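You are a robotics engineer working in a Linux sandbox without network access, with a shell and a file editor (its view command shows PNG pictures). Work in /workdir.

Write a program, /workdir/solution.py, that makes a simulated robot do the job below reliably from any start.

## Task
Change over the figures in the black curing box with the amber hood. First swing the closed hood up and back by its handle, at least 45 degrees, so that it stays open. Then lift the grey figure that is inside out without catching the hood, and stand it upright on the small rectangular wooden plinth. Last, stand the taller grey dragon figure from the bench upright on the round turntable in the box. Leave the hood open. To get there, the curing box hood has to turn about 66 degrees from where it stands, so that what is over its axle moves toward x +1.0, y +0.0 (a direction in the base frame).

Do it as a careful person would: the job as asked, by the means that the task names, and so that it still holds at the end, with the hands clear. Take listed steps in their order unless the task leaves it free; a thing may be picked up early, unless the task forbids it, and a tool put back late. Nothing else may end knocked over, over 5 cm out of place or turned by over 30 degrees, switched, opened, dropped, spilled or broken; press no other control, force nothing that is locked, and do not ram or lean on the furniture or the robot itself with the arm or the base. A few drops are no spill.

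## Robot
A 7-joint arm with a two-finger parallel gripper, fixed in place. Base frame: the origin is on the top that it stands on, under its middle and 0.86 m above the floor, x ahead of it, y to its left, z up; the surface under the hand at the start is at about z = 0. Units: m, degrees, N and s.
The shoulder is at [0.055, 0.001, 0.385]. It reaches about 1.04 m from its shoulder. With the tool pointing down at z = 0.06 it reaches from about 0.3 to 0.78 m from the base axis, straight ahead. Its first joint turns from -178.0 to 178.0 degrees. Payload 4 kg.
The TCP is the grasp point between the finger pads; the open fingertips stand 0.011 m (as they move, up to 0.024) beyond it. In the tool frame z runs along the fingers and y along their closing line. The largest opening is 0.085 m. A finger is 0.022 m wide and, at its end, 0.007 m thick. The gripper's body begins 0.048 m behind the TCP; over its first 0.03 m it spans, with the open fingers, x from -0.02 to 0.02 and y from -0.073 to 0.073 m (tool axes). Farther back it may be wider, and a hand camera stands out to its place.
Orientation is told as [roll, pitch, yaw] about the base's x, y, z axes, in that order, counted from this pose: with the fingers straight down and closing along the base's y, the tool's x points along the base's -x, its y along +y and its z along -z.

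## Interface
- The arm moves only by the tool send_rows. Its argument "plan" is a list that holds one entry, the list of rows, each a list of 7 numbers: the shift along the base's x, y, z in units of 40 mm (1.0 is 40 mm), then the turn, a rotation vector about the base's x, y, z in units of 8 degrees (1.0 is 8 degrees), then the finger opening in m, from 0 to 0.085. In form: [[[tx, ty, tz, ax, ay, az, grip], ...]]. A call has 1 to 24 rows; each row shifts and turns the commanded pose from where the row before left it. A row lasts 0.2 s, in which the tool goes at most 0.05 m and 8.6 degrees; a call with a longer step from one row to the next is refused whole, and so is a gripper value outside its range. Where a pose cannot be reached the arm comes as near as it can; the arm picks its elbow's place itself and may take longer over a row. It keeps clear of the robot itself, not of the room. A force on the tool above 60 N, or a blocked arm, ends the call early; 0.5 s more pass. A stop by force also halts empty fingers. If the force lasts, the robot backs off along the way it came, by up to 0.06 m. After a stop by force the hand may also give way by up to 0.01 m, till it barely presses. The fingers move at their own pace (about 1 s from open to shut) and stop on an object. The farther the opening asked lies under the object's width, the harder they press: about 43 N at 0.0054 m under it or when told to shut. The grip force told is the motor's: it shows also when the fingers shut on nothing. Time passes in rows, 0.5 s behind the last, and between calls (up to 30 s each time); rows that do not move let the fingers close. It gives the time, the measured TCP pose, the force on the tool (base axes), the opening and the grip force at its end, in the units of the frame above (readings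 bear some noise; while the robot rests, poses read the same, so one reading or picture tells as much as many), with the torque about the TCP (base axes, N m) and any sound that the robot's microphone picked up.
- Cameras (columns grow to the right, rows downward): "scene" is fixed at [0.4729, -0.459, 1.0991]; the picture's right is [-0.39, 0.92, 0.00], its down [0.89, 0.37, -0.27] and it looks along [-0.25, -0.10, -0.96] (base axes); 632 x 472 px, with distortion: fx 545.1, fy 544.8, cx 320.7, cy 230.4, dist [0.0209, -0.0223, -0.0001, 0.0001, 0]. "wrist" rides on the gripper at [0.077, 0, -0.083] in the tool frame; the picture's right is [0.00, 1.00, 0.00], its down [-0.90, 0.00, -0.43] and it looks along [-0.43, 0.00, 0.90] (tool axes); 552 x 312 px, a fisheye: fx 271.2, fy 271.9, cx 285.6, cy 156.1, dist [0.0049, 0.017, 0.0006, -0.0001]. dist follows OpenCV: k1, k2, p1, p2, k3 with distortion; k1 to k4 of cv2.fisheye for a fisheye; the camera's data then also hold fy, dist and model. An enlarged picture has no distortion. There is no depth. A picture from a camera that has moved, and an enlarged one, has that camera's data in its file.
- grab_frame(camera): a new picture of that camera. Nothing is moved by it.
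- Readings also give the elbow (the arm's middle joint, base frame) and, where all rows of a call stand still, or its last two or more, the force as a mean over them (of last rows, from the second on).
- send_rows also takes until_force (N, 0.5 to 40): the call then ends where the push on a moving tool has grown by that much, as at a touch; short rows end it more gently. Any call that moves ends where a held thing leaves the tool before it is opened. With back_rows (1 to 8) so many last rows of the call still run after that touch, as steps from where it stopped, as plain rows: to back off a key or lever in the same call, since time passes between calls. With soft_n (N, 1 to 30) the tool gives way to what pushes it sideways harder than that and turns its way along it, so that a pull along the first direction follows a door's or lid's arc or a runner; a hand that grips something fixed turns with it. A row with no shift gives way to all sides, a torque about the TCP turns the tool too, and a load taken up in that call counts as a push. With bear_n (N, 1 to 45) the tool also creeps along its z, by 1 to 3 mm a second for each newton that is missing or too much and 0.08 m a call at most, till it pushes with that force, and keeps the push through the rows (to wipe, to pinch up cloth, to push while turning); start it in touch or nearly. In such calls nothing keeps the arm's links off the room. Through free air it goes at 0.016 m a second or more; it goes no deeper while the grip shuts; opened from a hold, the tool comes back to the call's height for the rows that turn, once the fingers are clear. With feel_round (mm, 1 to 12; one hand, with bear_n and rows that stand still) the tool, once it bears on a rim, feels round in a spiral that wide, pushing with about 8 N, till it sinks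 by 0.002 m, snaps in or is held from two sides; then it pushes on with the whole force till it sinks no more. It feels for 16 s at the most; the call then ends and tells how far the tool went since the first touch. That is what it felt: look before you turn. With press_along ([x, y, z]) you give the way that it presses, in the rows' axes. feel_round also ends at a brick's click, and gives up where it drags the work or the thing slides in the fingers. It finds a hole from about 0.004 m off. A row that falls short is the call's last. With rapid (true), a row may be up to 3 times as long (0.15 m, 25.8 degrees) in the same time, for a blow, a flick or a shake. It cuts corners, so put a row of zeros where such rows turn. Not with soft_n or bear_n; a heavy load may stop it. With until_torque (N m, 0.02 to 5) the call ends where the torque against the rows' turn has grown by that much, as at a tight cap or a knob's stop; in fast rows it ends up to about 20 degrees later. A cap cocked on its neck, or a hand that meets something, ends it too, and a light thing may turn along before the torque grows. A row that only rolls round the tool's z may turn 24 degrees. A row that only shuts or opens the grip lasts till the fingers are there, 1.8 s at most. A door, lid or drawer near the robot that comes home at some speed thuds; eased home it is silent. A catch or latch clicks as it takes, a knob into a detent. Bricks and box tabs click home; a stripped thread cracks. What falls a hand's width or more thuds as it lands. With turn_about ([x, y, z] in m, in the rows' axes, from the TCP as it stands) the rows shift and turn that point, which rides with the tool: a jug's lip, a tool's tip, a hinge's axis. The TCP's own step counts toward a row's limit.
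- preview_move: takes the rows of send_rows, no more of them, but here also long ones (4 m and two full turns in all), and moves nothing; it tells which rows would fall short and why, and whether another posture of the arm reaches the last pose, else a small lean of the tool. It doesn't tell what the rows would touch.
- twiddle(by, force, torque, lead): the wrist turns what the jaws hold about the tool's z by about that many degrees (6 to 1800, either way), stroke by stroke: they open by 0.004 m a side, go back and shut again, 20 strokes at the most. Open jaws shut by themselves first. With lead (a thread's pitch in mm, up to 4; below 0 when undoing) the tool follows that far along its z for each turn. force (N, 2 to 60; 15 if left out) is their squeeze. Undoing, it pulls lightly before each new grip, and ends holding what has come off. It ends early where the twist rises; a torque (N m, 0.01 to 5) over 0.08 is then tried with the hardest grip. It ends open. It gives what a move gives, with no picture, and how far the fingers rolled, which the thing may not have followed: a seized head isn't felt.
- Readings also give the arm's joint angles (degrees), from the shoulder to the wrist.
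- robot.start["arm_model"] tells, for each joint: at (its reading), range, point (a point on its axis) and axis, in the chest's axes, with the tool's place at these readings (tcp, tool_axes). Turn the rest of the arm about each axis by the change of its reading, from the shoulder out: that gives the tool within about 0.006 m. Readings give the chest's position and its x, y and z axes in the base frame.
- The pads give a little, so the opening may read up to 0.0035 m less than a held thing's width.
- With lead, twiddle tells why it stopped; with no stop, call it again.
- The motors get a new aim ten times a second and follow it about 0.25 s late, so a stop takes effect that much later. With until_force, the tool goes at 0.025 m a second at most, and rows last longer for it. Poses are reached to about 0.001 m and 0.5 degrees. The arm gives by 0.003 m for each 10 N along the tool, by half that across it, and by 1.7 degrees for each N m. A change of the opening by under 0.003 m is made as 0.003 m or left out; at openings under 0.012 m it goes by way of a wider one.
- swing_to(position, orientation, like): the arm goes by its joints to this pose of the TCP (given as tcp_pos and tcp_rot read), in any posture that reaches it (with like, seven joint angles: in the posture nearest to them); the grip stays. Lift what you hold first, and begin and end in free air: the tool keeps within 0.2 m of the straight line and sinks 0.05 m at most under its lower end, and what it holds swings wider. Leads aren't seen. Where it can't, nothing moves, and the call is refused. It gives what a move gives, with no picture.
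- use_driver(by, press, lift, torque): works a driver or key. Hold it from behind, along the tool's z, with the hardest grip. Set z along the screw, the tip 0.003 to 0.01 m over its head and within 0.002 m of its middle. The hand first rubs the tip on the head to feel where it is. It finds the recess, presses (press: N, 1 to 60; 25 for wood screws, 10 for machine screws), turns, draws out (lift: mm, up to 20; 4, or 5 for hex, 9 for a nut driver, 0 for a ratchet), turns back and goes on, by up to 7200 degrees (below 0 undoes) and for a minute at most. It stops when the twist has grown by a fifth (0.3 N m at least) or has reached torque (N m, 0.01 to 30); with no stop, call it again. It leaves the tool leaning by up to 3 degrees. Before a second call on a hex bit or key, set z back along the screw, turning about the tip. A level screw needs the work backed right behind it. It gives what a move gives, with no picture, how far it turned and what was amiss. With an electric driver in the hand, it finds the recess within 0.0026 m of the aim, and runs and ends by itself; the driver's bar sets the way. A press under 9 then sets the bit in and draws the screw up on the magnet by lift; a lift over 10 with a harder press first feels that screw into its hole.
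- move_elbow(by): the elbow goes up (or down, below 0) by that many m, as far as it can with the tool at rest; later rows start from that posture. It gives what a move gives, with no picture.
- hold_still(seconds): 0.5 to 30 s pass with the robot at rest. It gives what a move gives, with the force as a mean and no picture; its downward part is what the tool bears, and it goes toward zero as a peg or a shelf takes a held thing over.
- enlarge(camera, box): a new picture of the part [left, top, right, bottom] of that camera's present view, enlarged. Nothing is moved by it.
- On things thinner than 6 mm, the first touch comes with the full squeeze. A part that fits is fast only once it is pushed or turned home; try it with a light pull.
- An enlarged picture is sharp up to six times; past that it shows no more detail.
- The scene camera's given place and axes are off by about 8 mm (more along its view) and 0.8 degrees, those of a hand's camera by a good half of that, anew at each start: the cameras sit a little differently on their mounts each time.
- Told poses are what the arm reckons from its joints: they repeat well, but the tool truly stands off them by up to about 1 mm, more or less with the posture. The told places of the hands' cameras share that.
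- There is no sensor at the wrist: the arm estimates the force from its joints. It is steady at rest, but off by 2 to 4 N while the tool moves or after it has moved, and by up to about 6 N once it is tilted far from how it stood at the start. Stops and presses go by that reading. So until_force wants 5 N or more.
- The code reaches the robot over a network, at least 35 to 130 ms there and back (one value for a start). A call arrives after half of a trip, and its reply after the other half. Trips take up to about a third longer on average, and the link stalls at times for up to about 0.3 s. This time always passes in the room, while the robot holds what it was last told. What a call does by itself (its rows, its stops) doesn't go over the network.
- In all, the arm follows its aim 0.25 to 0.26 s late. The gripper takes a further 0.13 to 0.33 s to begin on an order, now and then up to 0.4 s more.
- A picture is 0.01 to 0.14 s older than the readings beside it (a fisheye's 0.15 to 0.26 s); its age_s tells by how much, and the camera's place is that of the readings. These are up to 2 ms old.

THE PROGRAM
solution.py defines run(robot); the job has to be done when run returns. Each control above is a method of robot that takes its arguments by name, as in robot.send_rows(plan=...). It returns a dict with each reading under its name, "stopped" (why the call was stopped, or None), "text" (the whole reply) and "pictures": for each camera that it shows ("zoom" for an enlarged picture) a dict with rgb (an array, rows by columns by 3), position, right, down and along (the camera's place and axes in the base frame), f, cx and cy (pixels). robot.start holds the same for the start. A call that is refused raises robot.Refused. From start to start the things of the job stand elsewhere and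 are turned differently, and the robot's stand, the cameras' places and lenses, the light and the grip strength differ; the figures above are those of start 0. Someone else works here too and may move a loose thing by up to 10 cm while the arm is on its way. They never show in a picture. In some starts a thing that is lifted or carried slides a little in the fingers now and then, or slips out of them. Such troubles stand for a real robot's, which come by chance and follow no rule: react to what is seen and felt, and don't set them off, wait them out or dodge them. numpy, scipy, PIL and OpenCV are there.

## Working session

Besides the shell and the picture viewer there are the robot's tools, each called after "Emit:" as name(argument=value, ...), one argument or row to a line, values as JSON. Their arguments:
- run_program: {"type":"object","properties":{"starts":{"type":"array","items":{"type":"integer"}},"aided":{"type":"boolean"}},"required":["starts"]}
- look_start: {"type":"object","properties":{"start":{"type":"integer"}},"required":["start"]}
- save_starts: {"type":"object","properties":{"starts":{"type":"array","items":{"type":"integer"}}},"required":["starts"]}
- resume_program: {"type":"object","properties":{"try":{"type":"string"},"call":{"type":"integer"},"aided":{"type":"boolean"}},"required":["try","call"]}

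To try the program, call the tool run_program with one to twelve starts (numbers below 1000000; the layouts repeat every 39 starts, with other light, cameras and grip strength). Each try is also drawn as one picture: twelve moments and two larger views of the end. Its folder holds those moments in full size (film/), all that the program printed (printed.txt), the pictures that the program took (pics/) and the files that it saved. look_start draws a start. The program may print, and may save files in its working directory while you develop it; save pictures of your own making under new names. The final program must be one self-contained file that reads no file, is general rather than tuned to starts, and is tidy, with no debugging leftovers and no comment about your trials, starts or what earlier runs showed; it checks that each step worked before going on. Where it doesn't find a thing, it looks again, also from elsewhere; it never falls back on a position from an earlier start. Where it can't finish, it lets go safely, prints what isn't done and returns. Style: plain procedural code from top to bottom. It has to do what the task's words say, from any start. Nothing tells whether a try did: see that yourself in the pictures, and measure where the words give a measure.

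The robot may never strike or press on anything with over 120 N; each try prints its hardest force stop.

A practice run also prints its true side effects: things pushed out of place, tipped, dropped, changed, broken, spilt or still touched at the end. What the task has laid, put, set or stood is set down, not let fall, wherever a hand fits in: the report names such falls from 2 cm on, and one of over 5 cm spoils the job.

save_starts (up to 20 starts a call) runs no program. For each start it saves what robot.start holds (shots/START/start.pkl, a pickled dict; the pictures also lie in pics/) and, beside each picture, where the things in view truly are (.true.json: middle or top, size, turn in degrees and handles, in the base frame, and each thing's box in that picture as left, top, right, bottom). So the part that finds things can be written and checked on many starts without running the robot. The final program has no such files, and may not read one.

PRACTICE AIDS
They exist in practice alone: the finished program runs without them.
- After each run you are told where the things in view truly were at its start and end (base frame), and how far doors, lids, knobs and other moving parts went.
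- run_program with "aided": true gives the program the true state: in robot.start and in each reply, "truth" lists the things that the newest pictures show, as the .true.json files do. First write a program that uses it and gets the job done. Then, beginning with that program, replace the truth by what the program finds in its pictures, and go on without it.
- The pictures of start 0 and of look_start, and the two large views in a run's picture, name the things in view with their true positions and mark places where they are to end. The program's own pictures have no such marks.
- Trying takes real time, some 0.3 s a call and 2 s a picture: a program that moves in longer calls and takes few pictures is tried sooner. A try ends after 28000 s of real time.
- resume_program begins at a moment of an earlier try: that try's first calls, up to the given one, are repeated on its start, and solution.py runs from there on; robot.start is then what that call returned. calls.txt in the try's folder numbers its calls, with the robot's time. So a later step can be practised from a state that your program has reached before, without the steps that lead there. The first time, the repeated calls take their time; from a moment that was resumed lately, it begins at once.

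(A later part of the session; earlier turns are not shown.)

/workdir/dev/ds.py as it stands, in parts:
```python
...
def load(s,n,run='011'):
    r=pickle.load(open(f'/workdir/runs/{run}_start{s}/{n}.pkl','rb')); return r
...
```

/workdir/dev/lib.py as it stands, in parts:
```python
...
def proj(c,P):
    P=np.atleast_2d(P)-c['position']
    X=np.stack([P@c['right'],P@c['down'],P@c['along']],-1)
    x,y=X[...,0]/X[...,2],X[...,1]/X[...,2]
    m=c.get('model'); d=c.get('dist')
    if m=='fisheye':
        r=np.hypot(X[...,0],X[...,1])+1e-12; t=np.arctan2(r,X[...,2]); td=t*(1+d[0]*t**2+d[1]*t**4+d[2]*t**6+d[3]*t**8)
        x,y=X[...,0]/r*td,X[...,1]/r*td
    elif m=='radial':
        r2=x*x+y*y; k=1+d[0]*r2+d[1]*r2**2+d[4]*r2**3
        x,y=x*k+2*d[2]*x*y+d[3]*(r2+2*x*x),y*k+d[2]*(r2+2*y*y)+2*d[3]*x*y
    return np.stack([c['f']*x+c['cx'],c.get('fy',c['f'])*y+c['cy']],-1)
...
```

View /workdir/dev/v.png

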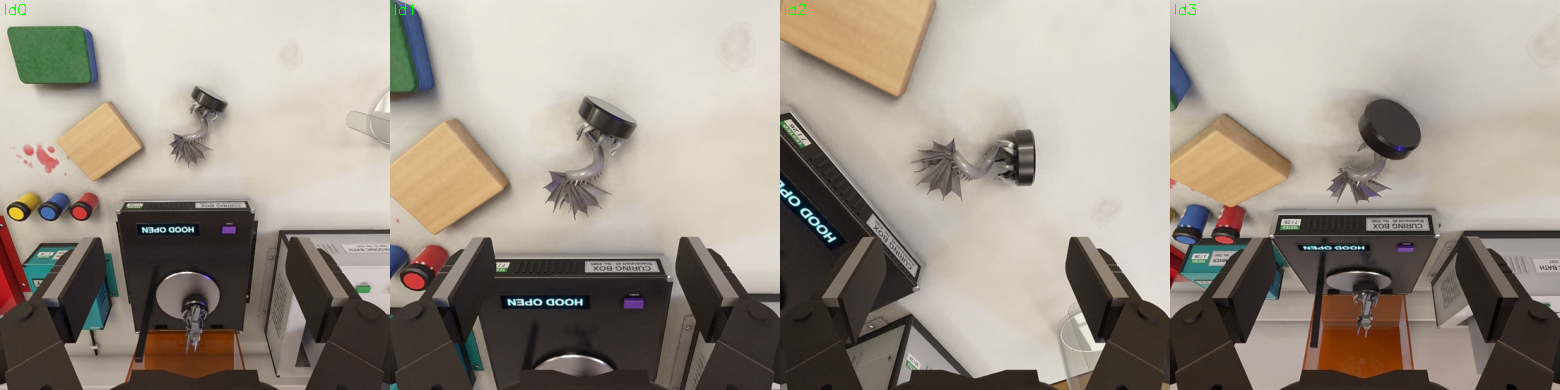

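```bash
cd /workdir; mkdir -p src; cat > src/a_head.py <<'E'
"""Change over the figures in the curing box: open the hood, robot figure out, dragon in."""
import itertools
from types import SimpleNamespace

import cv2
import numpy as np
from scipy.ndimage import map_coordinates
from scipy.optimize import least_squares
from scipy.spatial.transform import Rotation

UP = np.array([0.0, 0.0, 1.0])

# The curing box, in its own frame: origin on the bench under the turntable, x toward the hinge.
BOX_TOP, TABLE_TOP, TABLE_RADIUS = 0.04, 0.048, 0.058
BUTTON = np.array([-0.145, 0.07, 0.046])
DISPLAY = np.array([-0.145, -0.025, 0.041])
HINGE = np.array([0.092, 0.0, 0.044])
HANDLE = np.array([-0.078, 0.0, 0.197])
HOOD_SIZE = np.array([0.182, 0.19, 0.128])

# The loose things.
PLINTH_SIZE = np.array([0.1, 0.08, 0.025])
BASE_RADIUS, BASE_HEIGHT = 0.026, 0.014
JUG_RADIUS, JUG_HEIGHT = 0.06, 0.145

hand = SimpleNamespace()
room = SimpleNamespace()


# ---------------------------------------------------------------- geometry

def unit(v):
    return v / (np.linalg.norm(v, axis=-1, keepdims=True) + 1e-12)


def turned(roll=0.0, pitch=0.0, yaw=0.0):
    """Rotation matrices from angles in degrees, which may be arrays."""
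    angles = np.stack(np.broadcast_arrays(roll, pitch, yaw), -1)
    matrices = Rotation.from_euler("xyz", angles.reshape(-1, 3), degrees=True).as_matrix()
    return matrices.reshape(angles.shape + (3,))


def placed(points, at, axes):
    """Points of a body, in the base frame, for one pose of the body or for many."""
    return np.asarray(at)[..., None, :] + np.asarray(points) @ np.swapaxes(axes, -1, -2)


def on_level(xy, z):
    return np.concatenate([xy[..., :2], np.broadcast_to(z, xy.shape[:-1])[..., None]], -1)


def grid(*ranges):
    return np.stack(np.meshgrid(*ranges, indexing="ij"), -1).reshape(-1, len(ranges))


def circle(radius, count=28):
    angle = np.linspace(0, 2 * np.pi, count, endpoint=False)
    return np.stack([radius * np.cos(angle), radius * np.sin(angle), 0 * angle], -1)


def rectangle(size, count=9):
    corners = np.array([[1, 1, 0], [-1, 1, 0], [-1, -1, 0], [1, -1, 0], [1, 1, 0]]) * size / 2
    return np.concatenate([np.linspace(a, b, count) for a, b in zip(corners, corners[1:])])

E
cat > src/b_see.py <<'E'

# ---------------------------------------------------------------- pictures

def make_view(picture):
    """A pinhole picture with its camera's pose and the channels that are matched."""
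    log = np.log(picture["rgb"].astype(np.float32) + 12)
    red, green, blue = log.transpose(2, 0, 1)
    return SimpleNamespace(
        rgb=picture["rgb"], at=np.array(picture["position"], float), f=picture["f"],
        axes=np.column_stack([picture["right"], picture["down"], picture["along"]]),
        middle=np.array([picture["cx"], picture["cy"]]), blurred={},
        hidden=np.zeros(red.shape, bool),
        channels={"dark": -log.mean(2), "warm": red - blue,
                  "purple": np.minimum(red, blue) - green + 0.3 * np.minimum(blue - red, 0.5),
                  "cyan": np.minimum(green, blue) - red})


def project(view, points):
    seen = (points - view.at) @ view.axes
    return seen[..., :2] / np.maximum(seen[..., 2:], 1e-3) * view.f + view.middle


def rays(view, pixels):
    flat = (pixels - view.middle) / view.f
    return unit(on_level(flat, 1.0) @ view.axes.T)


def all_pixels(view):
    rows, columns = view.rgb.shape[:2]
    return np.stack(np.meshgrid(np.arange(columns), np.arange(rows)), -1)


def mask_fingers(view, tcp, tool, opening):
    along = rays(view, all_pixels(view)) @ tool
    eye = (view.at - tcp) @ tool
    for face in (0.014, -0.012):
        reach = (face - eye[0]) / np.minimum(along[..., 0], -1e-6)
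        y, z = eye[1] + reach * along[..., 1], eye[2] + reach * along[..., 2]
        tip = 0.028 - 0.013 * (opening / 0.085) ** 2
        view.hidden |= (z < tip) & (np.abs(y) > opening / 2 - 0.004) | (z < -0.04)


def sample(view, channel, pixels, blur=1.0):
    """A channel's values at these pixels; nan outside the picture and behind the fingers."""
    blur = max(0.7, round(2 * blur) / 2)
    if (channel, blur) not in view.blurred:
        smooth = cv2.GaussianBlur(view.channels[channel], (0, 0), blur)
        view.blurred[channel, blur] = np.where(view.hidden, np.nan, smooth)
    return map_coordinates(view.blurred[channel, blur], [pixels[..., 1], pixels[..., 0]],
                           order=1, cval=np.nan)


def pixel_size(view, points):
    return float(np.median(np.linalg.norm(points - view.at, axis=-1))) / view.f


def edge_steps(view, channel, loops, scale):
    """Along closed loops of points: the channel's step from outside to inside, and weights."""
    pixels = project(view, loops)
    side = np.roll(pixels, -1, -2) - pixels
    middle = pixels + side / 2
    out = unit(side[..., ::-1] * [1, -1])
    out *= np.sign(((middle - middle.mean(-2, keepdims=True)) * out).sum(-1, keepdims=True))
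    reach = max(1.2, scale / pixel_size(view, loops[..., 0, :]))
    inside, outside = (sample(view, channel, middle + way * reach * out, reach / 2) for way in (-1, 1))
    length = np.linalg.norm(side, axis=-1)
    return inside - outside, length / length.sum(-1, keepdims=True)


def outline_match(views, channel, outline, height, at, axes, scale, contrast):
    """How well a prism's outline shows, from -1 to 1, for each pose of the middle of its foot."""
    foot = placed(outline, at, axes)
    axis = axes[..., None, :, 2]
    normal = placed(np.cross(np.roll(outline, -1, 0) - np.roll(outline, 1, 0), UP), 0 * at, axes)
    total, seen = 0.0, 0.0
    for view in views:
        to_eye = view.at - foot
        far = (normal * to_eye).sum(-1) * ((to_eye - axis * height / 2) * axis).sum(-1) < 0
        step, weight = edge_steps(view, channel, foot + far[..., None] * height * axis, scale)
        total = total + np.nansum(weight * np.tanh(step / contrast), -1)
        seen = seen + (weight * np.isfinite(step)).sum(-1)
    return total / np.maximum(seen, 0.5 + 0.25 * len(views))


def best_fit(score, poses, steps, scale, keep=6):
    """Rate these poses coarsely, then refine the best few. Gives the best pose and its score."""
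    steps = np.array(steps, float)
    rated = np.concatenate([score(part, scale) for part in np.array_split(poses, len(poses) // 8000 + 1)])
    leads = []
    for _ in range(keep):
        leads.append(poses[np.argmax(rated)])
        rated[(np.abs(poses - leads[-1]) <= 2.5 * steps).all(1)] = -np.inf
    leads = np.array(leads)
    moves = grid(*[(0, -1, 1)] * len(steps))
    for shrink in (0.6, 0.5, 0.4, 0.3, 0.25, 0.2, 0.15, 0.1, 0.07):
        trials = leads[:, None] + moves * steps * shrink
        rated = score(trials.reshape(-1, len(steps)), max(0.0012, scale * shrink)).reshape(keep, -1)
        leads = trials[np.arange(keep), rated.argmax(1)]
    return leads[rated.max(1).argmax()], rated.max()


def shifted(view, error):
    axes = view.axes @ Rotation.from_rotvec(error[3:]).as_matrix()
    return SimpleNamespace(**{**vars(view), "at": view.at + view.axes @ error[:3], "axes": axes})


def mounting_error(views):
    """The wrist camera's shift and turn on its mount that make these views agree."""
    sift = cv2.SIFT_create(contrastThreshold=0.015, enable_precise_upscale=True)
    found = [sift.detectAndCompute(cv2.cvtColor(view.rgb, cv2.COLOR_RGB2GRAY), np.uint8(~view.hidden))
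             for view in views]
    pairs = []
    for (a, (spots_a, marks_a)), (b, (spots_b, marks_b)) in itertools.combinations(zip(views, found), 2):
        if min(len(spots_a), len(spots_b)) > 1:
            same = [first for first, second in cv2.BFMatcher().knnMatch(marks_a, marks_b, k=2)
                    if first.distance < 0.75 * second.distance]
            pairs.append((a, np.reshape([spots_a[m.queryIdx].pt for m in same], (-1, 2)),
                          b, np.reshape([spots_b[m.trainIdx].pt for m in same], (-1, 2))))

    def misses(error):
        result = [np.zeros(0)]
        for a, pixels_a, b, pixels_b in pairs:
            a, b = shifted(a, error), shifted(b, error)
            rays_a, rays_b = rays(a, pixels_a), rays(b, pixels_b)
            plane_a, plane_b = np.cross(b.at - a.at, rays_a), np.cross(b.at - a.at, rays_b)
            result.append(a.f * (plane_a * rays_b).sum(1) / np.sqrt((plane_a ** 2 + plane_b ** 2).sum(1)))
        return np.concatenate(result)

    error, usual = np.zeros(6), np.array([0.004] * 3 + [0.008] * 3)
    for gate, softness in ((12, 3), (3, 1), (1.5, 0.5)):
        good = np.abs(misses(error)) < gate
        error = least_squares(lambda e: np.r_[misses(e)[good], e / usual], error,
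                              loss="soft_l1", f_scale=softness, x_scale=usual).x
    return error

E
cat > dev/h.py <<'E'
import sys,pickle,glob,time,numpy as np,cv2
src=''.join(open(f).read() for f in sorted(glob.glob('/workdir/src/[a-z]_*.py')))
exec(compile(src,'src','exec'),globals())
STARTS=[0,1,3,5,9,12,14,15,26,33,35,36]
R0=np.diag([-1.,1,-1])
def ld(path):
    r=pickle.load(open(f'/workdir/runs/{path}.pkl','rb')); v=make_view(r['pictures']['zoom']); v.T={t['name']:t for t in r.get('truth',[])}
    if 'p' in r: mask_fingers(v,r['p'],r['R'],r['width']); v.p=r['p']; v.R=r['R']
    return v
_c={}
def dataset(s):
    V={n:ld(f'011_start{s}/{n}') for n in 'v0 v1 v2 v3 h b r p d'.split()}
    try: e=pickle.load(open(f'/tmp/cal{s}.pkl','rb'))
    except Exception: e=mounting_error([V[n] for n in('v0','v1','v2','v3')]); pickle.dump(e,open(f'/tmp/cal{s}.pkl','wb'))
    T={}
    for n in ['d','p','r','b','h','v3','v2','v1','v0']: T.update(V[n].T)
    return {n:shifted(v,e) for n,v in V.items()},T,e
def mm(v): return np.round(1000*np.asarray(v),1)
def draw(v,P,col=(0,255,0),im=None):
    if im is None: im=np.ascontiguousarray((255*(v.rgb[:,:,::-1]/255.)**0.7).astype(np.uint8))
    for u in project(v,np.reshape(P,(-1,3))):
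        if np.abs(u).max()<5000: cv2.circle(im,(int(round(u[0])),int(round(u[1]))),1,col,-1)
    return im
def mont(ims,cols,W=None):
    if W: ims=[cv2.resize(i,(W,W*i.shape[0]//i.shape[1]),interpolation=cv2.INTER_AREA) for i in ims]
    ims=list(ims)
    while len(ims)%cols: ims.append(np.zeros_like(ims[0]))
    cv2.imwrite('/workdir/dev/v.png',np.vstack([np.hstack(ims[i:i+cols]) for i in range(0,len(ims),cols)]))
E
cat > dev/t5.py <<'E'
from h import *
for s in STARTS:
    V,T,e=dataset(s); S=[V[n] for n in('v0','v1','v2','v3')]; y0=T['curing box hood']['pivot'][1]
    t=time.time()
    xy=grid(np.arange(-0.08,0.36,0.006),np.arange(y0-0.3,y0+0.42,0.006))
    f=lambda p,sc,vs=S:outline_match(vs,'dark',circle(BASE_RADIUS),BASE_HEIGHT,on_level(p,0.0),np.eye(3),sc,0.5)
    p,q=best_fit(f,xy,[0.006]*2,0.004); d=T['raw dragon casting']
    far=xy[np.linalg.norm(xy-p,axis=1)>0.04]; p2,q2=best_fit(f,far,[0.006]*2,0.004)
    p3,q3=best_fit(lambda p,sc:f(p,sc,[V['d']]),xy[np.linalg.norm(xy-p,axis=1)<0.05],[0.006]*2,0.004)
    off=turned(yaw=-d['yaw'])[:2,:2]
    o=f"{s:2} drag {mm(off@(p-d['centre'][:2]))} {q:.2f} 2nd {q2:.2f} close {mm(off@(p3-d['centre'][:2]))} {q3:.2f}"
    ps=grid(np.arange(-0.08,0.36,0.012),np.arange(y0-0.3,y0+0.42,0.012),np.arange(0,180,15))
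    g=lambda p,sc,vs=S:outline_match(vs,'warm',rectangle(PLINTH_SIZE,6),PLINTH_SIZE[2],on_level(p,0.0),turned(yaw=p[:,2]),sc,0.2)
    p,q=best_fit(g,ps,[0.012,0.012,15],0.008); d=T['statue plinth']
    p2,q2=best_fit(g,ps[np.linalg.norm(ps[:,:2]-p[:2],axis=1)>0.06],[0.012,0.012,15],0.008)
    o+=f" | pl {mm(p[:2]-d['centre'][:2])} {(p[2]-d['yaw']+90)%180-90:.0f} {q:.2f} 2nd {q2:.2f}"
    ps=grid(np.arange(-0.03,0.031,0.01)+0.466,np.arange(-0.03,0.031,0.01)+y0,np.arange(-8,9,4))
    g=lambda p,sc,vs=S:outline_match(vs,'warm',rectangle(HOOD_SIZE),HOOD_SIZE[2],on_level(p,0.044),turned(yaw=p[:,2]),sc,0.3)
    p,q=best_fit(g,ps,[0.01,0.01,4],0.006)
    print(o,f"| hood {mm(p[:2]-[0.466,y0])} {p[2]:.1f} {q:.2f}  {time.time()-t:.1f}s")
E
cd dev; python3 t5.py
```

```text
 0 drag [ 1.1 -1.8] 0.80 2nd 0.39 close [ 0.3 -1.7] 0.73 | pl [0.4 1. ] 1 0.76 2nd 0.45 | hood [0. 0.] 0.0 0.87  1.7s
 1 drag [-1.4 -0.8] 0.74 2nd 0.37 close [-0.1  0.4] 0.85 | pl [-1.  0.] 0 0.90 2nd 0.48 | hood [-0.5 -1. ] -0.1 0.83  1.6s
 3 drag [ 1.4 -2.1] 0.62 2nd 0.36 close [ 1.4 -2.5] 0.71 | pl [ 3.2 -0.8] -0 0.79 2nd 0.44 | hood [3.2 0. ] 0.0 0.85  1.6s
 5 drag [141.1 -30.5] 0.41 2nd 0.39 close [133.7 -78.8] 0.38 | pl [-1.  -0.8] -2 0.76 2nd 0.37 | hood [-1.7  1.7] 0.7 0.86  1.7s
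 9 drag [-2.1 -1.8] 0.70 2nd 0.35 close [-2.2 -1.4] 0.62 | pl [ 1. -0.] 1 0.58 2nd 0.46 | hood [2. 0.] 0.3 0.91  1.7s
12 drag [0.4 1.3] 0.66 2nd 0.39 close [1.6 1.6] 0.80 | pl [ 1.2 -0.4] -0 0.84 2nd 0.44 | hood [ 1.5 -1. ] 0.1 0.90  1.7s
14 drag [0.  0.2] 0.73 2nd 0.38 close [-0.7 -0.4] 0.81 | pl [ 0.6 -0.4] 0 0.85 2nd 0.44 | hood [0. 0.] 0.1 0.88  1.7s
15 drag [ 1.9 -1.1] 0.75 2nd 0.33 close [ 0.9 -2. ] 0.68 | pl [-1.4  1. ] 0 0.84 2nd 0.48 | hood [-1.5  1.5] 0.6 0.86  1.6s
26 drag [ 0.6 -0.3] 0.68 2nd 0.40 close [ 0.6 -0.4] 0.80 | pl [0.4 0.6] 1 0.87 2nd 0.44 | hood [-0.3  0.3] 0.1 0.85  1.7s
33 drag [0.4 1.5] 0.48 2nd 0.36 close [-0.4 -0.5] 0.70 | pl [0.4 0.2] 0 0.87 2nd 0.45 | hood [ 0.  -1.8] 0.1 0.89  1.7s
35 drag [2.  0.5] 0.50 2nd 0.40 close [ 0.6 -0.5] 0.79 | pl [-1.  2.] 0 0.69 2nd 0.43 | hood [-0.7 -1.2] -0.5 0.85  1.7s
36 drag [ 2.4 -1.6] 0.65 2nd 0.34 close [ 2.4 -0.6] 0.85 | pl [ 3.8 -1.2] -0 0.62 2nd 0.42 | hood [2.7 1.5] 0.4 0.86  1.7s
```

```bash
cd /workdir/dev; cat > t6.py <<'E'
from h import *
ims=[]
for s in (5,35,9):
    V,T,e=dataset(s)
    for n in('v0','v1','v2','v3'):
        d=T['raw dragon casting']['centre']; im=draw(V[n],circle(BASE_RADIUS)+[d[0],d[1],0]); im[V[n].hidden]//=2; im[V[n].hidden,2]+=80; ims.append(im)
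mont(ims,4,400)
E
python3 t6.py
```

```text
(no output)
```

View /workdir/dev/v.png

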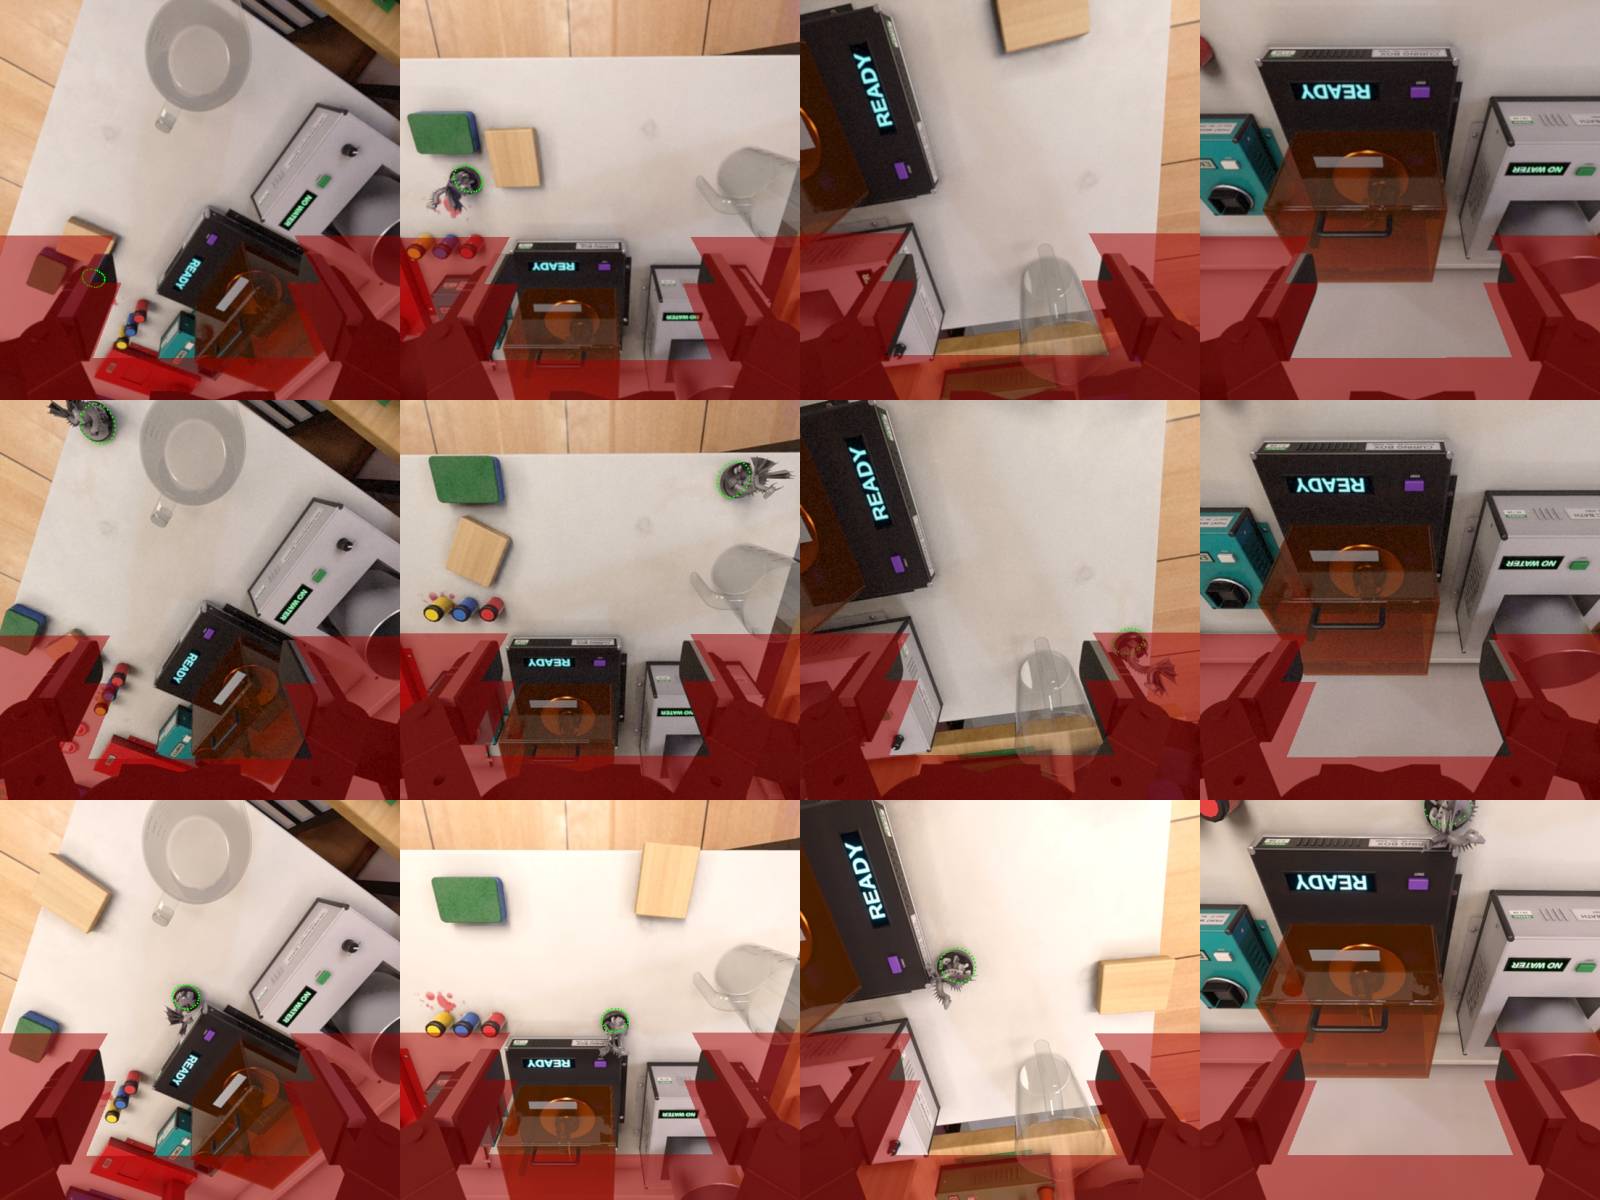

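```bash
cd /workdir; python3 - <<'E'
s=open('src/b_see.py').read()
a=s.index('    for face in (0.014'); b=s.index('def sample')
s=s[:a]+'''    tip = 0.027 - 0.014 * (opening / 0.085) ** 2
    for x in np.linspace(-0.012, 0.013, 11):
        reach = (x - eye[0]) / np.minimum(along[..., 0], -1e-6)
        outward = np.abs(eye[1] + reach * along[..., 1]) - opening / 2
        back = tip - eye[2] - reach * along[..., 2]
        view.hidden |= (back > 0) & (outward > -0.004) & (outward < 0.012 + 0.4 * back) | (back > tip + 0.04)


'''+s[b:]
open('src/b_see.py','w').write(s)
E
cd dev; cat > t7.py <<'E'
from h import *
def rim_match(views,at,axes,scale):
    rim=placed(circle(BASE_RADIUS-0.0007)+BASE_HEIGHT*UP*HH,at,axes); normal=placed(circle(1.0),0*at,axes); tot=0
    for view in views:
        near=np.clip((normal*unit(view.at-rim)).sum(-1)*3,0,1)
        reach=max(1.5,1.5*scale/pixel_size(view,at))
        pix=project(view,rim); down=unit(project(view,rim+0.001*(normal-axes[...,None,:,2]))-pix)
        step=sample(view,'dark',pix+reach*down,reach/3)-sample(view,'dark',pix,reach/3)
        tot=tot+np.nansum(near*np.tanh(step/0.4),-1)/np.maximum(near.sum(-1),4)
    return tot/len(views)
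HH=0.95
ims=[]
for s in STARTS:
    V,T,e=dataset(s); y0=T['curing box hood']['pivot'][1]; d=T['raw robot casting']; o=f'{s:2}'
    xy=grid(np.arange(-0.07,0.07,0.004)+0.465,np.arange(-0.07,0.07,0.004)+y0)
    off=turned(yaw=-d['yaw'])[:2,:2]
    for vs in (['b'],['r'],['b','r']):
      for w in (0,0.5):
        vv=[V[n] for n in vs]
        f=lambda p,sc:outline_match(vv,'dark',circle(BASE_RADIUS),BASE_HEIGHT,on_level(p,0.048),np.eye(3),sc,0.5)+w*rim_match(vv,on_level(p,0.048),np.eye(3),sc)
        p,q=best_fit(f,xy,[0.004]*2,0.003); p2,q2=best_fit(f,xy[np.linalg.norm(xy-p,axis=1)>0.02],[0.004]*2,0.003)
        o+=f" | {mm(p-d['centre'][:2])} {q:.2f} {q2:.2f}"
    print(o)
    c=np.r_[d['centre'][:2],0.048]; ims.append(draw(V['r'],np.r_[circle(BASE_RADIUS)+c,circle(BASE_RADIUS)+c+UP*BASE_HEIGHT])[:330,100:460])
mont(ims,4)
E
python3 t7.py
```

```text
 0 | [-0.2  0.8] 0.38 0.37 | [17.7 -7.3] 0.61 0.53 | [19.6 -7.6] 0.48 0.47 | [19.9 -7.9] 0.66 0.53 | [-8.4  4.4] 0.40 0.30 | [18.9 -7.6] 0.58 0.44
 1 | [16.5 -5.8] 0.52 0.49 | [ 0.4 -1.8] 0.63 0.38 | [-0.1 -0.9] 0.52 0.35 | [-9.4  2.3] 0.51 0.51 | [-1.  -0.4] 0.52 0.27 | [-8.3  1.2] 0.44 0.35
 3 | [2.  1.3] 0.43 0.32 | [4.1 1. ] 0.52 0.39 | [ 39.3 -76.9] 0.48 0.45 | [-5.6  3.5] 0.62 0.46 | [-2.9  3.3] 0.39 0.31 | [-5.4  3.9] 0.49 0.37
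 5 | [-4.2  1.9] 0.46 0.32 | [-0.8  0.7] 0.57 0.46 | [19.1 -5.3] 0.46 0.44 | [-9.1  5.7] 0.51 0.48 | [-2.  2.] 0.42 0.39 | [0.5 1.4] 0.49 0.31
 9 | [1.8 0.2] 0.54 0.37 | [2.9 0.1] 0.65 0.34 | [2. 0.] 0.59 0.47 | [ 3.2 -0.1] 0.65 0.44 | [1.6 0.4] 0.55 0.38 | [3.2 0. ] 0.65 0.37
12 | [-6.8  4.4] 0.42 0.38 | [17.1 -8.2] 0.54 0.53 | [1.2 0.1] 0.50 0.47 | [20.3 -8.9] 0.74 0.62 | [-7.3  1.5] 0.44 0.29 | [-6.9  1.7] 0.52 0.48
14 | [-1.   0.9] 0.36 0.31 | [14.8 -6.3] 0.58 0.43 | [18.7 -7.4] 0.56 0.42 | [17.7 -6.7] 0.70 0.46 | [-0.6  1.5] 0.38 0.27 | [1.1 1.3] 0.53 0.48
15 | [16.8 -7.2] 0.41 0.35 | [16.1 -6.8] 0.54 0.53 | [18.6 -7.4] 0.49 0.43 | [16.9 -6.7] 0.54 0.47 | [17.7 -7. ] 0.43 0.37 | [0.1 0.8] 0.52 0.50
26 | [-2.6  2.3] 0.50 0.32 | [-0.1  1.1] 0.61 0.32 | [-1.3  1.2] 0.54 0.45 | [17.4 -7. ] 0.43 0.41 | [-2.1  1.6] 0.50 0.34 | [0.2 1.1] 0.63 0.31
33 | [-0.2 -0.8] 0.48 0.33 | [ 1.1 -1.9] 0.57 0.56 | [-10.2   1. ] 0.44 0.41 | [-9.4  1. ] 0.63 0.57 | [-0.7 -1. ] 0.46 0.32 | [-9.   1.4] 0.47 0.38
35 | [-0.4 -0.2] 0.48 0.48 | [1.3 0.3] 0.65 0.58 | [18.2 -8.9] 0.56 0.45 | [18.6 -8.9] 0.68 0.59 | [-0.5 -0.1] 0.50 0.41 | [ 1.1 -0.3] 0.61 0.51
36 | [2.5 0.5] 0.41 0.41 | [4.3 0.5] 0.60 0.48 | [-3.3  5.2] 0.43 0.38 | [-5.6  5. ] 0.52 0.46 | [2.3 2. ] 0.41 0.32 | [-5.   4.6] 0.45 0.36
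```

View /workdir/dev/v.png

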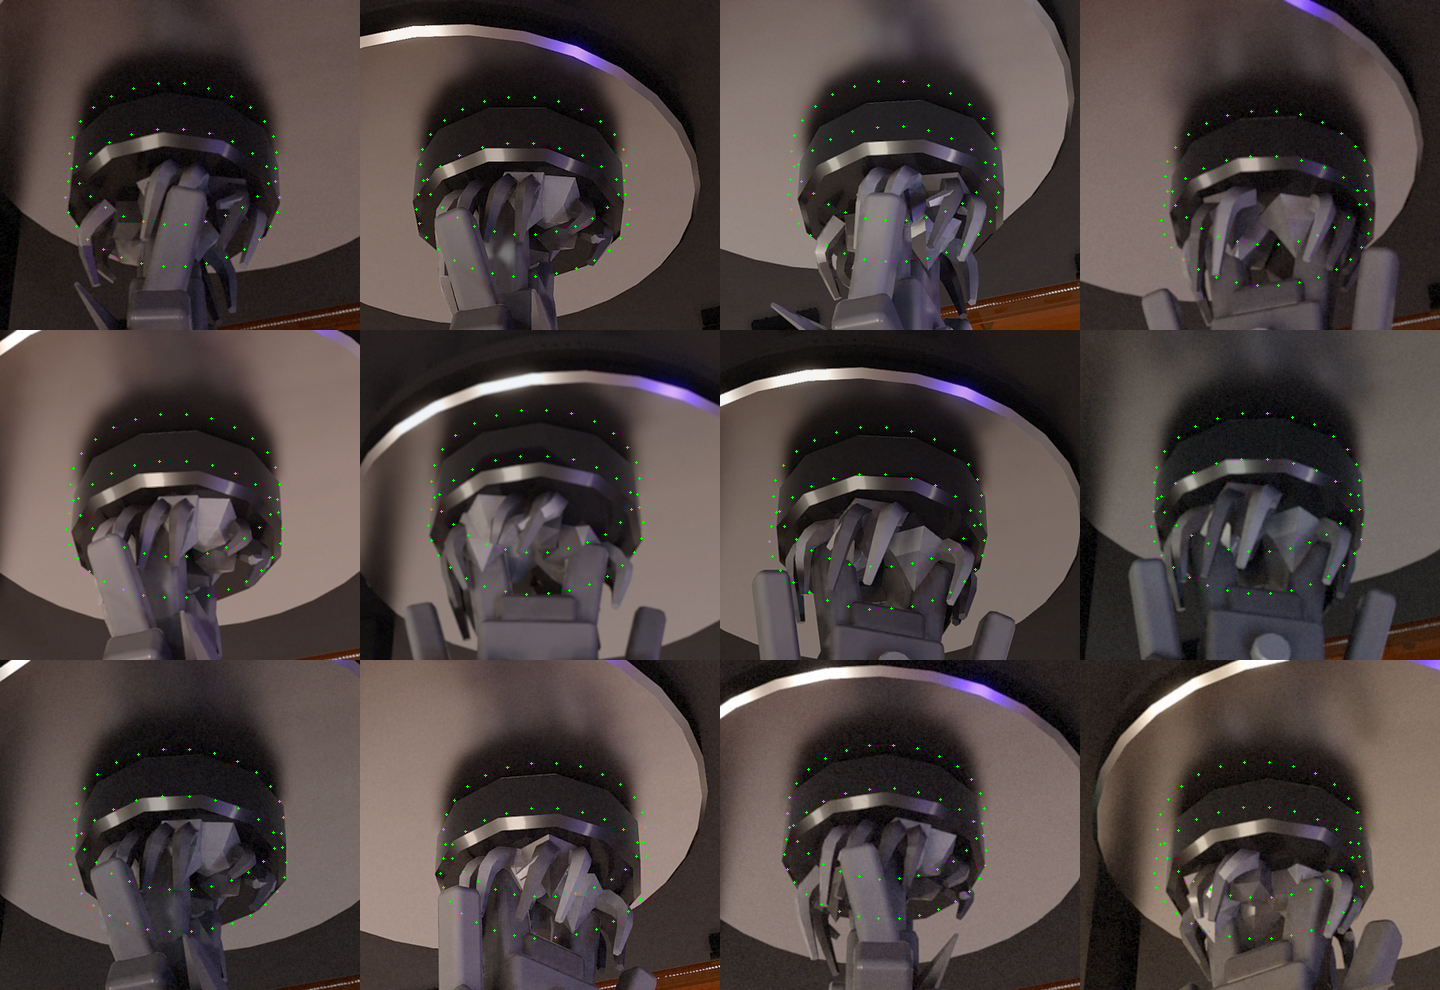

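```bash
cd /workdir
cat > src/c_move.py <<'E'

# ---------------------------------------------------------------- moving
# A pose of the hand is [x, y, z, roll, pitch, yaw].

def tool_axes(pose):
    return turned(pose[..., 3], pose[..., 4], pose[..., 5]) * [-1, 1, -1]


def bearing(at):
    """The direction of a point from the shoulder."""
    return np.degrees(np.arctan2(at[..., 1] - hand.shoulder[1], at[..., 0] - hand.shoulder[0]))


def pose_of(at, angles):
    """The pose with its yaw counted so that no move between two poses passes the wrist's stop."""
    at, angles = np.broadcast_arrays(np.asarray(at, float), np.asarray(angles, float))
    yaw = bearing(at) + (angles[..., 2] - bearing(at)) % 360
    return np.concatenate([at, angles[..., :2], yaw[..., None]], -1)


def angles_of(tool):
    flat = Rotation.from_matrix((tool * [-1, 1, -1]).reshape(-1, 3, 3)).as_euler("xyz", degrees=True)
    return flat.reshape(tool.shape[:-1])


def backed(pose, distance):
    """The pose drawn back along the fingers."""
    return np.concatenate([pose[..., :3] - distance * tool_axes(pose)[..., 2], pose[..., 3:]], -1)


def raised(pose, height):
    return pose + height * np.eye(6)[2]


def note(reply):
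    hand.pose = pose_of(reply["tcp_pos"], reply["tcp_rot"])
    hand.width, hand.squeeze = reply["width"], reply["finger_force"]
    return reply


def rows_through(poses, step):
    rows, last = [], hand.pose
    for pose in poses:
        gap = pose - last
        count = int(max(np.linalg.norm(gap[:3]) / step, np.abs(gap[3:]).sum() / 8) + 0.999) or 1
        way = np.linspace(last, pose, count + 1)
        tools = tool_axes(way)
        turns = Rotation.from_matrix(tools[1:] @ tools[:-1].transpose(0, 2, 1)).as_rotvec(degrees=True)
        rows += np.c_[np.diff(way[:, :3], axis=0) / 0.04, turns / 8, [hand.grip] * count].tolist()
        last = pose
    return rows


def send(rows, **options):
    """Run the rows. Gives the reason if the robot stopped on the way, else None."""
    for first in range(0, len(rows), 24):
        reply = note(hand.robot.send_rows(plan=[rows[first:first + 24]], **options))
        if reply["stopped"]:
            return reply["stopped"]
    return None


def move(*poses, step=0.04, **options):
    return send(rows_through(poses, step), **options)


def set_grip(opening):
    hand.grip = opening
    send([[0, 0, 0, 0, 0, 0, opening]])


def take_view(target=None, radius=0.1):
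    """A wrist picture round the target, or a wide one."""
    send([[0, 0, 0, 0, 0, 0, hand.grip]] * 2)
    tool, lens = tool_axes(hand.pose), hand.lens
    centre, half = np.array([lens.cx, lens.size[1] / 2]), lens.size[1] / 2
    if target is not None:
        seen = ((target - hand.pose[:3]) @ tool - lens.at) @ lens.axes
        centre = [lens.cx, lens.cy] + lens.f * np.arccos(unit(seen)[2]) * unit(seen[:2])
        half = min(half, lens.f * radius / np.linalg.norm(seen))
    corner = np.clip(centre - half, 0, lens.size - 2 * half)
    reply = hand.robot.enlarge(camera="wrist", box=[int(v) for v in (*corner, *(corner + 2 * half))])
    view = shifted(make_view(reply["pictures"]["zoom"]), lens.error)
    mask_fingers(view, hand.pose[:3], tool, hand.width)
    return view


def begin(robot):
    start = robot.start
    hand.robot, hand.grip = robot, OPEN
    hand.shoulder = np.array(start["chest position"]) + [0.055, 0, 0]
    note(start)
    picture, tool = start["pictures"]["wrist"], tool_axes(hand.pose)
    view = make_view(picture)
    hand.lens = SimpleNamespace(
        at=(view.at - hand.pose[:3]) @ tool, axes=tool.T @ view.axes, f=view.f, cx=picture["cx"],
        cy=picture["cy"], size=np.array(view.rgb.shape[1::-1]), error=np.zeros(6))


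def pose_above(target, height=0.31):
    """A pose that has the camera straight over the target, leaning outward if that is far."""
    lean = np.clip((np.linalg.norm((target - hand.shoulder)[:2]) - 0.48) * 110, 0, 38)
    pose = pose_of(on_level(target, height), [-lean, 10, bearing(target) + 90])
    pose[:2] -= (tool_axes(pose) @ hand.lens.at)[:2]
    return pose

E
sed -i 's/^hand = SimpleNamespace()/OPEN = 0.085\n\nhand = SimpleNamespace()/' src/a_head.py
cat > dev/dbg.py <<'E'

# ---- dev only
import pickle
def _wrap(robot):
    class W:
        start=robot.start; Refused=robot.Refused; n=0; name=None; last=None
        def __getattr__(s,k): return getattr(robot,k)
        def enlarge(s,**k):
            r=robot.enlarge(**k); s.last=r
            if k['camera']=='wrist': r['p']=hand.pose[:3].copy(); r['R']=tool_axes(hand.pose); r['width']=hand.width; r['err']=hand.lens.error
            s.n+=1; pickle.dump(r,open(f'{s.name or "z%03d"%s.n}.pkl','wb')); s.name=None
            return r
    return W()
def truth(r): return {t['name']:t for t in r.get('truth',[])}
E
cat > dev/e10.py <<'E'
def run(robot):
    robot=_wrap(robot); begin(robot); pickle.dump(robot.start,open('start.pkl','wb'))
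    def tv(n,*a): robot.name=n; return take_view(*a)
    robot.name='sc'; robot.enlarge(camera='scene',box=[0,0,632,472])
    T=truth(robot.start)
    h=T['curing box hood']; hp=np.array(h['handles'][0]); piv=np.array(h['pivot']); y0=hp[1]; O=np.array([0.465,y0,0])
    for i,(at,an) in enumerate([([-0.265,0.24,0.40],[0,0,-55]),([-0.385,0.24,0.38],[0,0,0]),([-0.385,0,0.36],[-20,0,0]),([-0.245,-0.02,0.32],[-20,15,0]),([-0.285,0.06,0.32],[0,0,80]),([-0.195,0.05,0.30],[0,-25,0])]):
        p=pose_of(O+at,an); s=move(p); tv(f's{i}')
        if s or np.abs(p-hand.pose)[:3].max()>0.003: print('short',i,s)
    def triple(n,P):
        p=pose_above(P)
        for k,o in enumerate(circle(0.035,3)):
            q=p+np.r_[o,0,0,0]; s=move(q); tv(f'{n}{k}',P+0.03*UP,0.13)
            if s or np.abs(q-hand.pose)[:3].max()>0.003: print('short',n,s)
    d=np.array(T['raw dragon casting']['centre'])*[1,1,0]
    triple('d',d)
    R=turned(pitch=-22)@turned(roll=-41)@turned(yaw=90)*[-1,1,-1]
    g=pose_of(hp-0.015*R[:,2],angles_of(R)); hand.grip=0.028
    move(raised(backed(g,0.075),0.06),backed(g,0.075)); tv('h',hp,0.09); move(g,step=0.01,until_force=8); set_grip(0.0)
    move(*[g+np.r_[piv+turned(pitch=t)@(hp-piv)-hp,0,0,0] for t in np.linspace(0,73,25)[1:]])
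    set_grip(0.018); move(backed(hand.pose,0.06),step=0.015); move(pose_of(O+[-0.065,0.1,0.32],g[3:])); set_grip(OPEN)
    j=robot.hold_still(seconds=0.5); r=note(robot.move_elbow(by=0.3)); print(j['joint angles'],j['elbow'],r['joint angles'],r['elbow'],r['t']-j['t'])
    triple('r',O+0.048*UP)
    move(pose_of(O+[-0.14,0.1,0.31],[0,-25,-15])); tv('o')
E
cat src/[abc]_*.py dev/dbg.py dev/e10.py > solution.py
```

```text
(no output)
```

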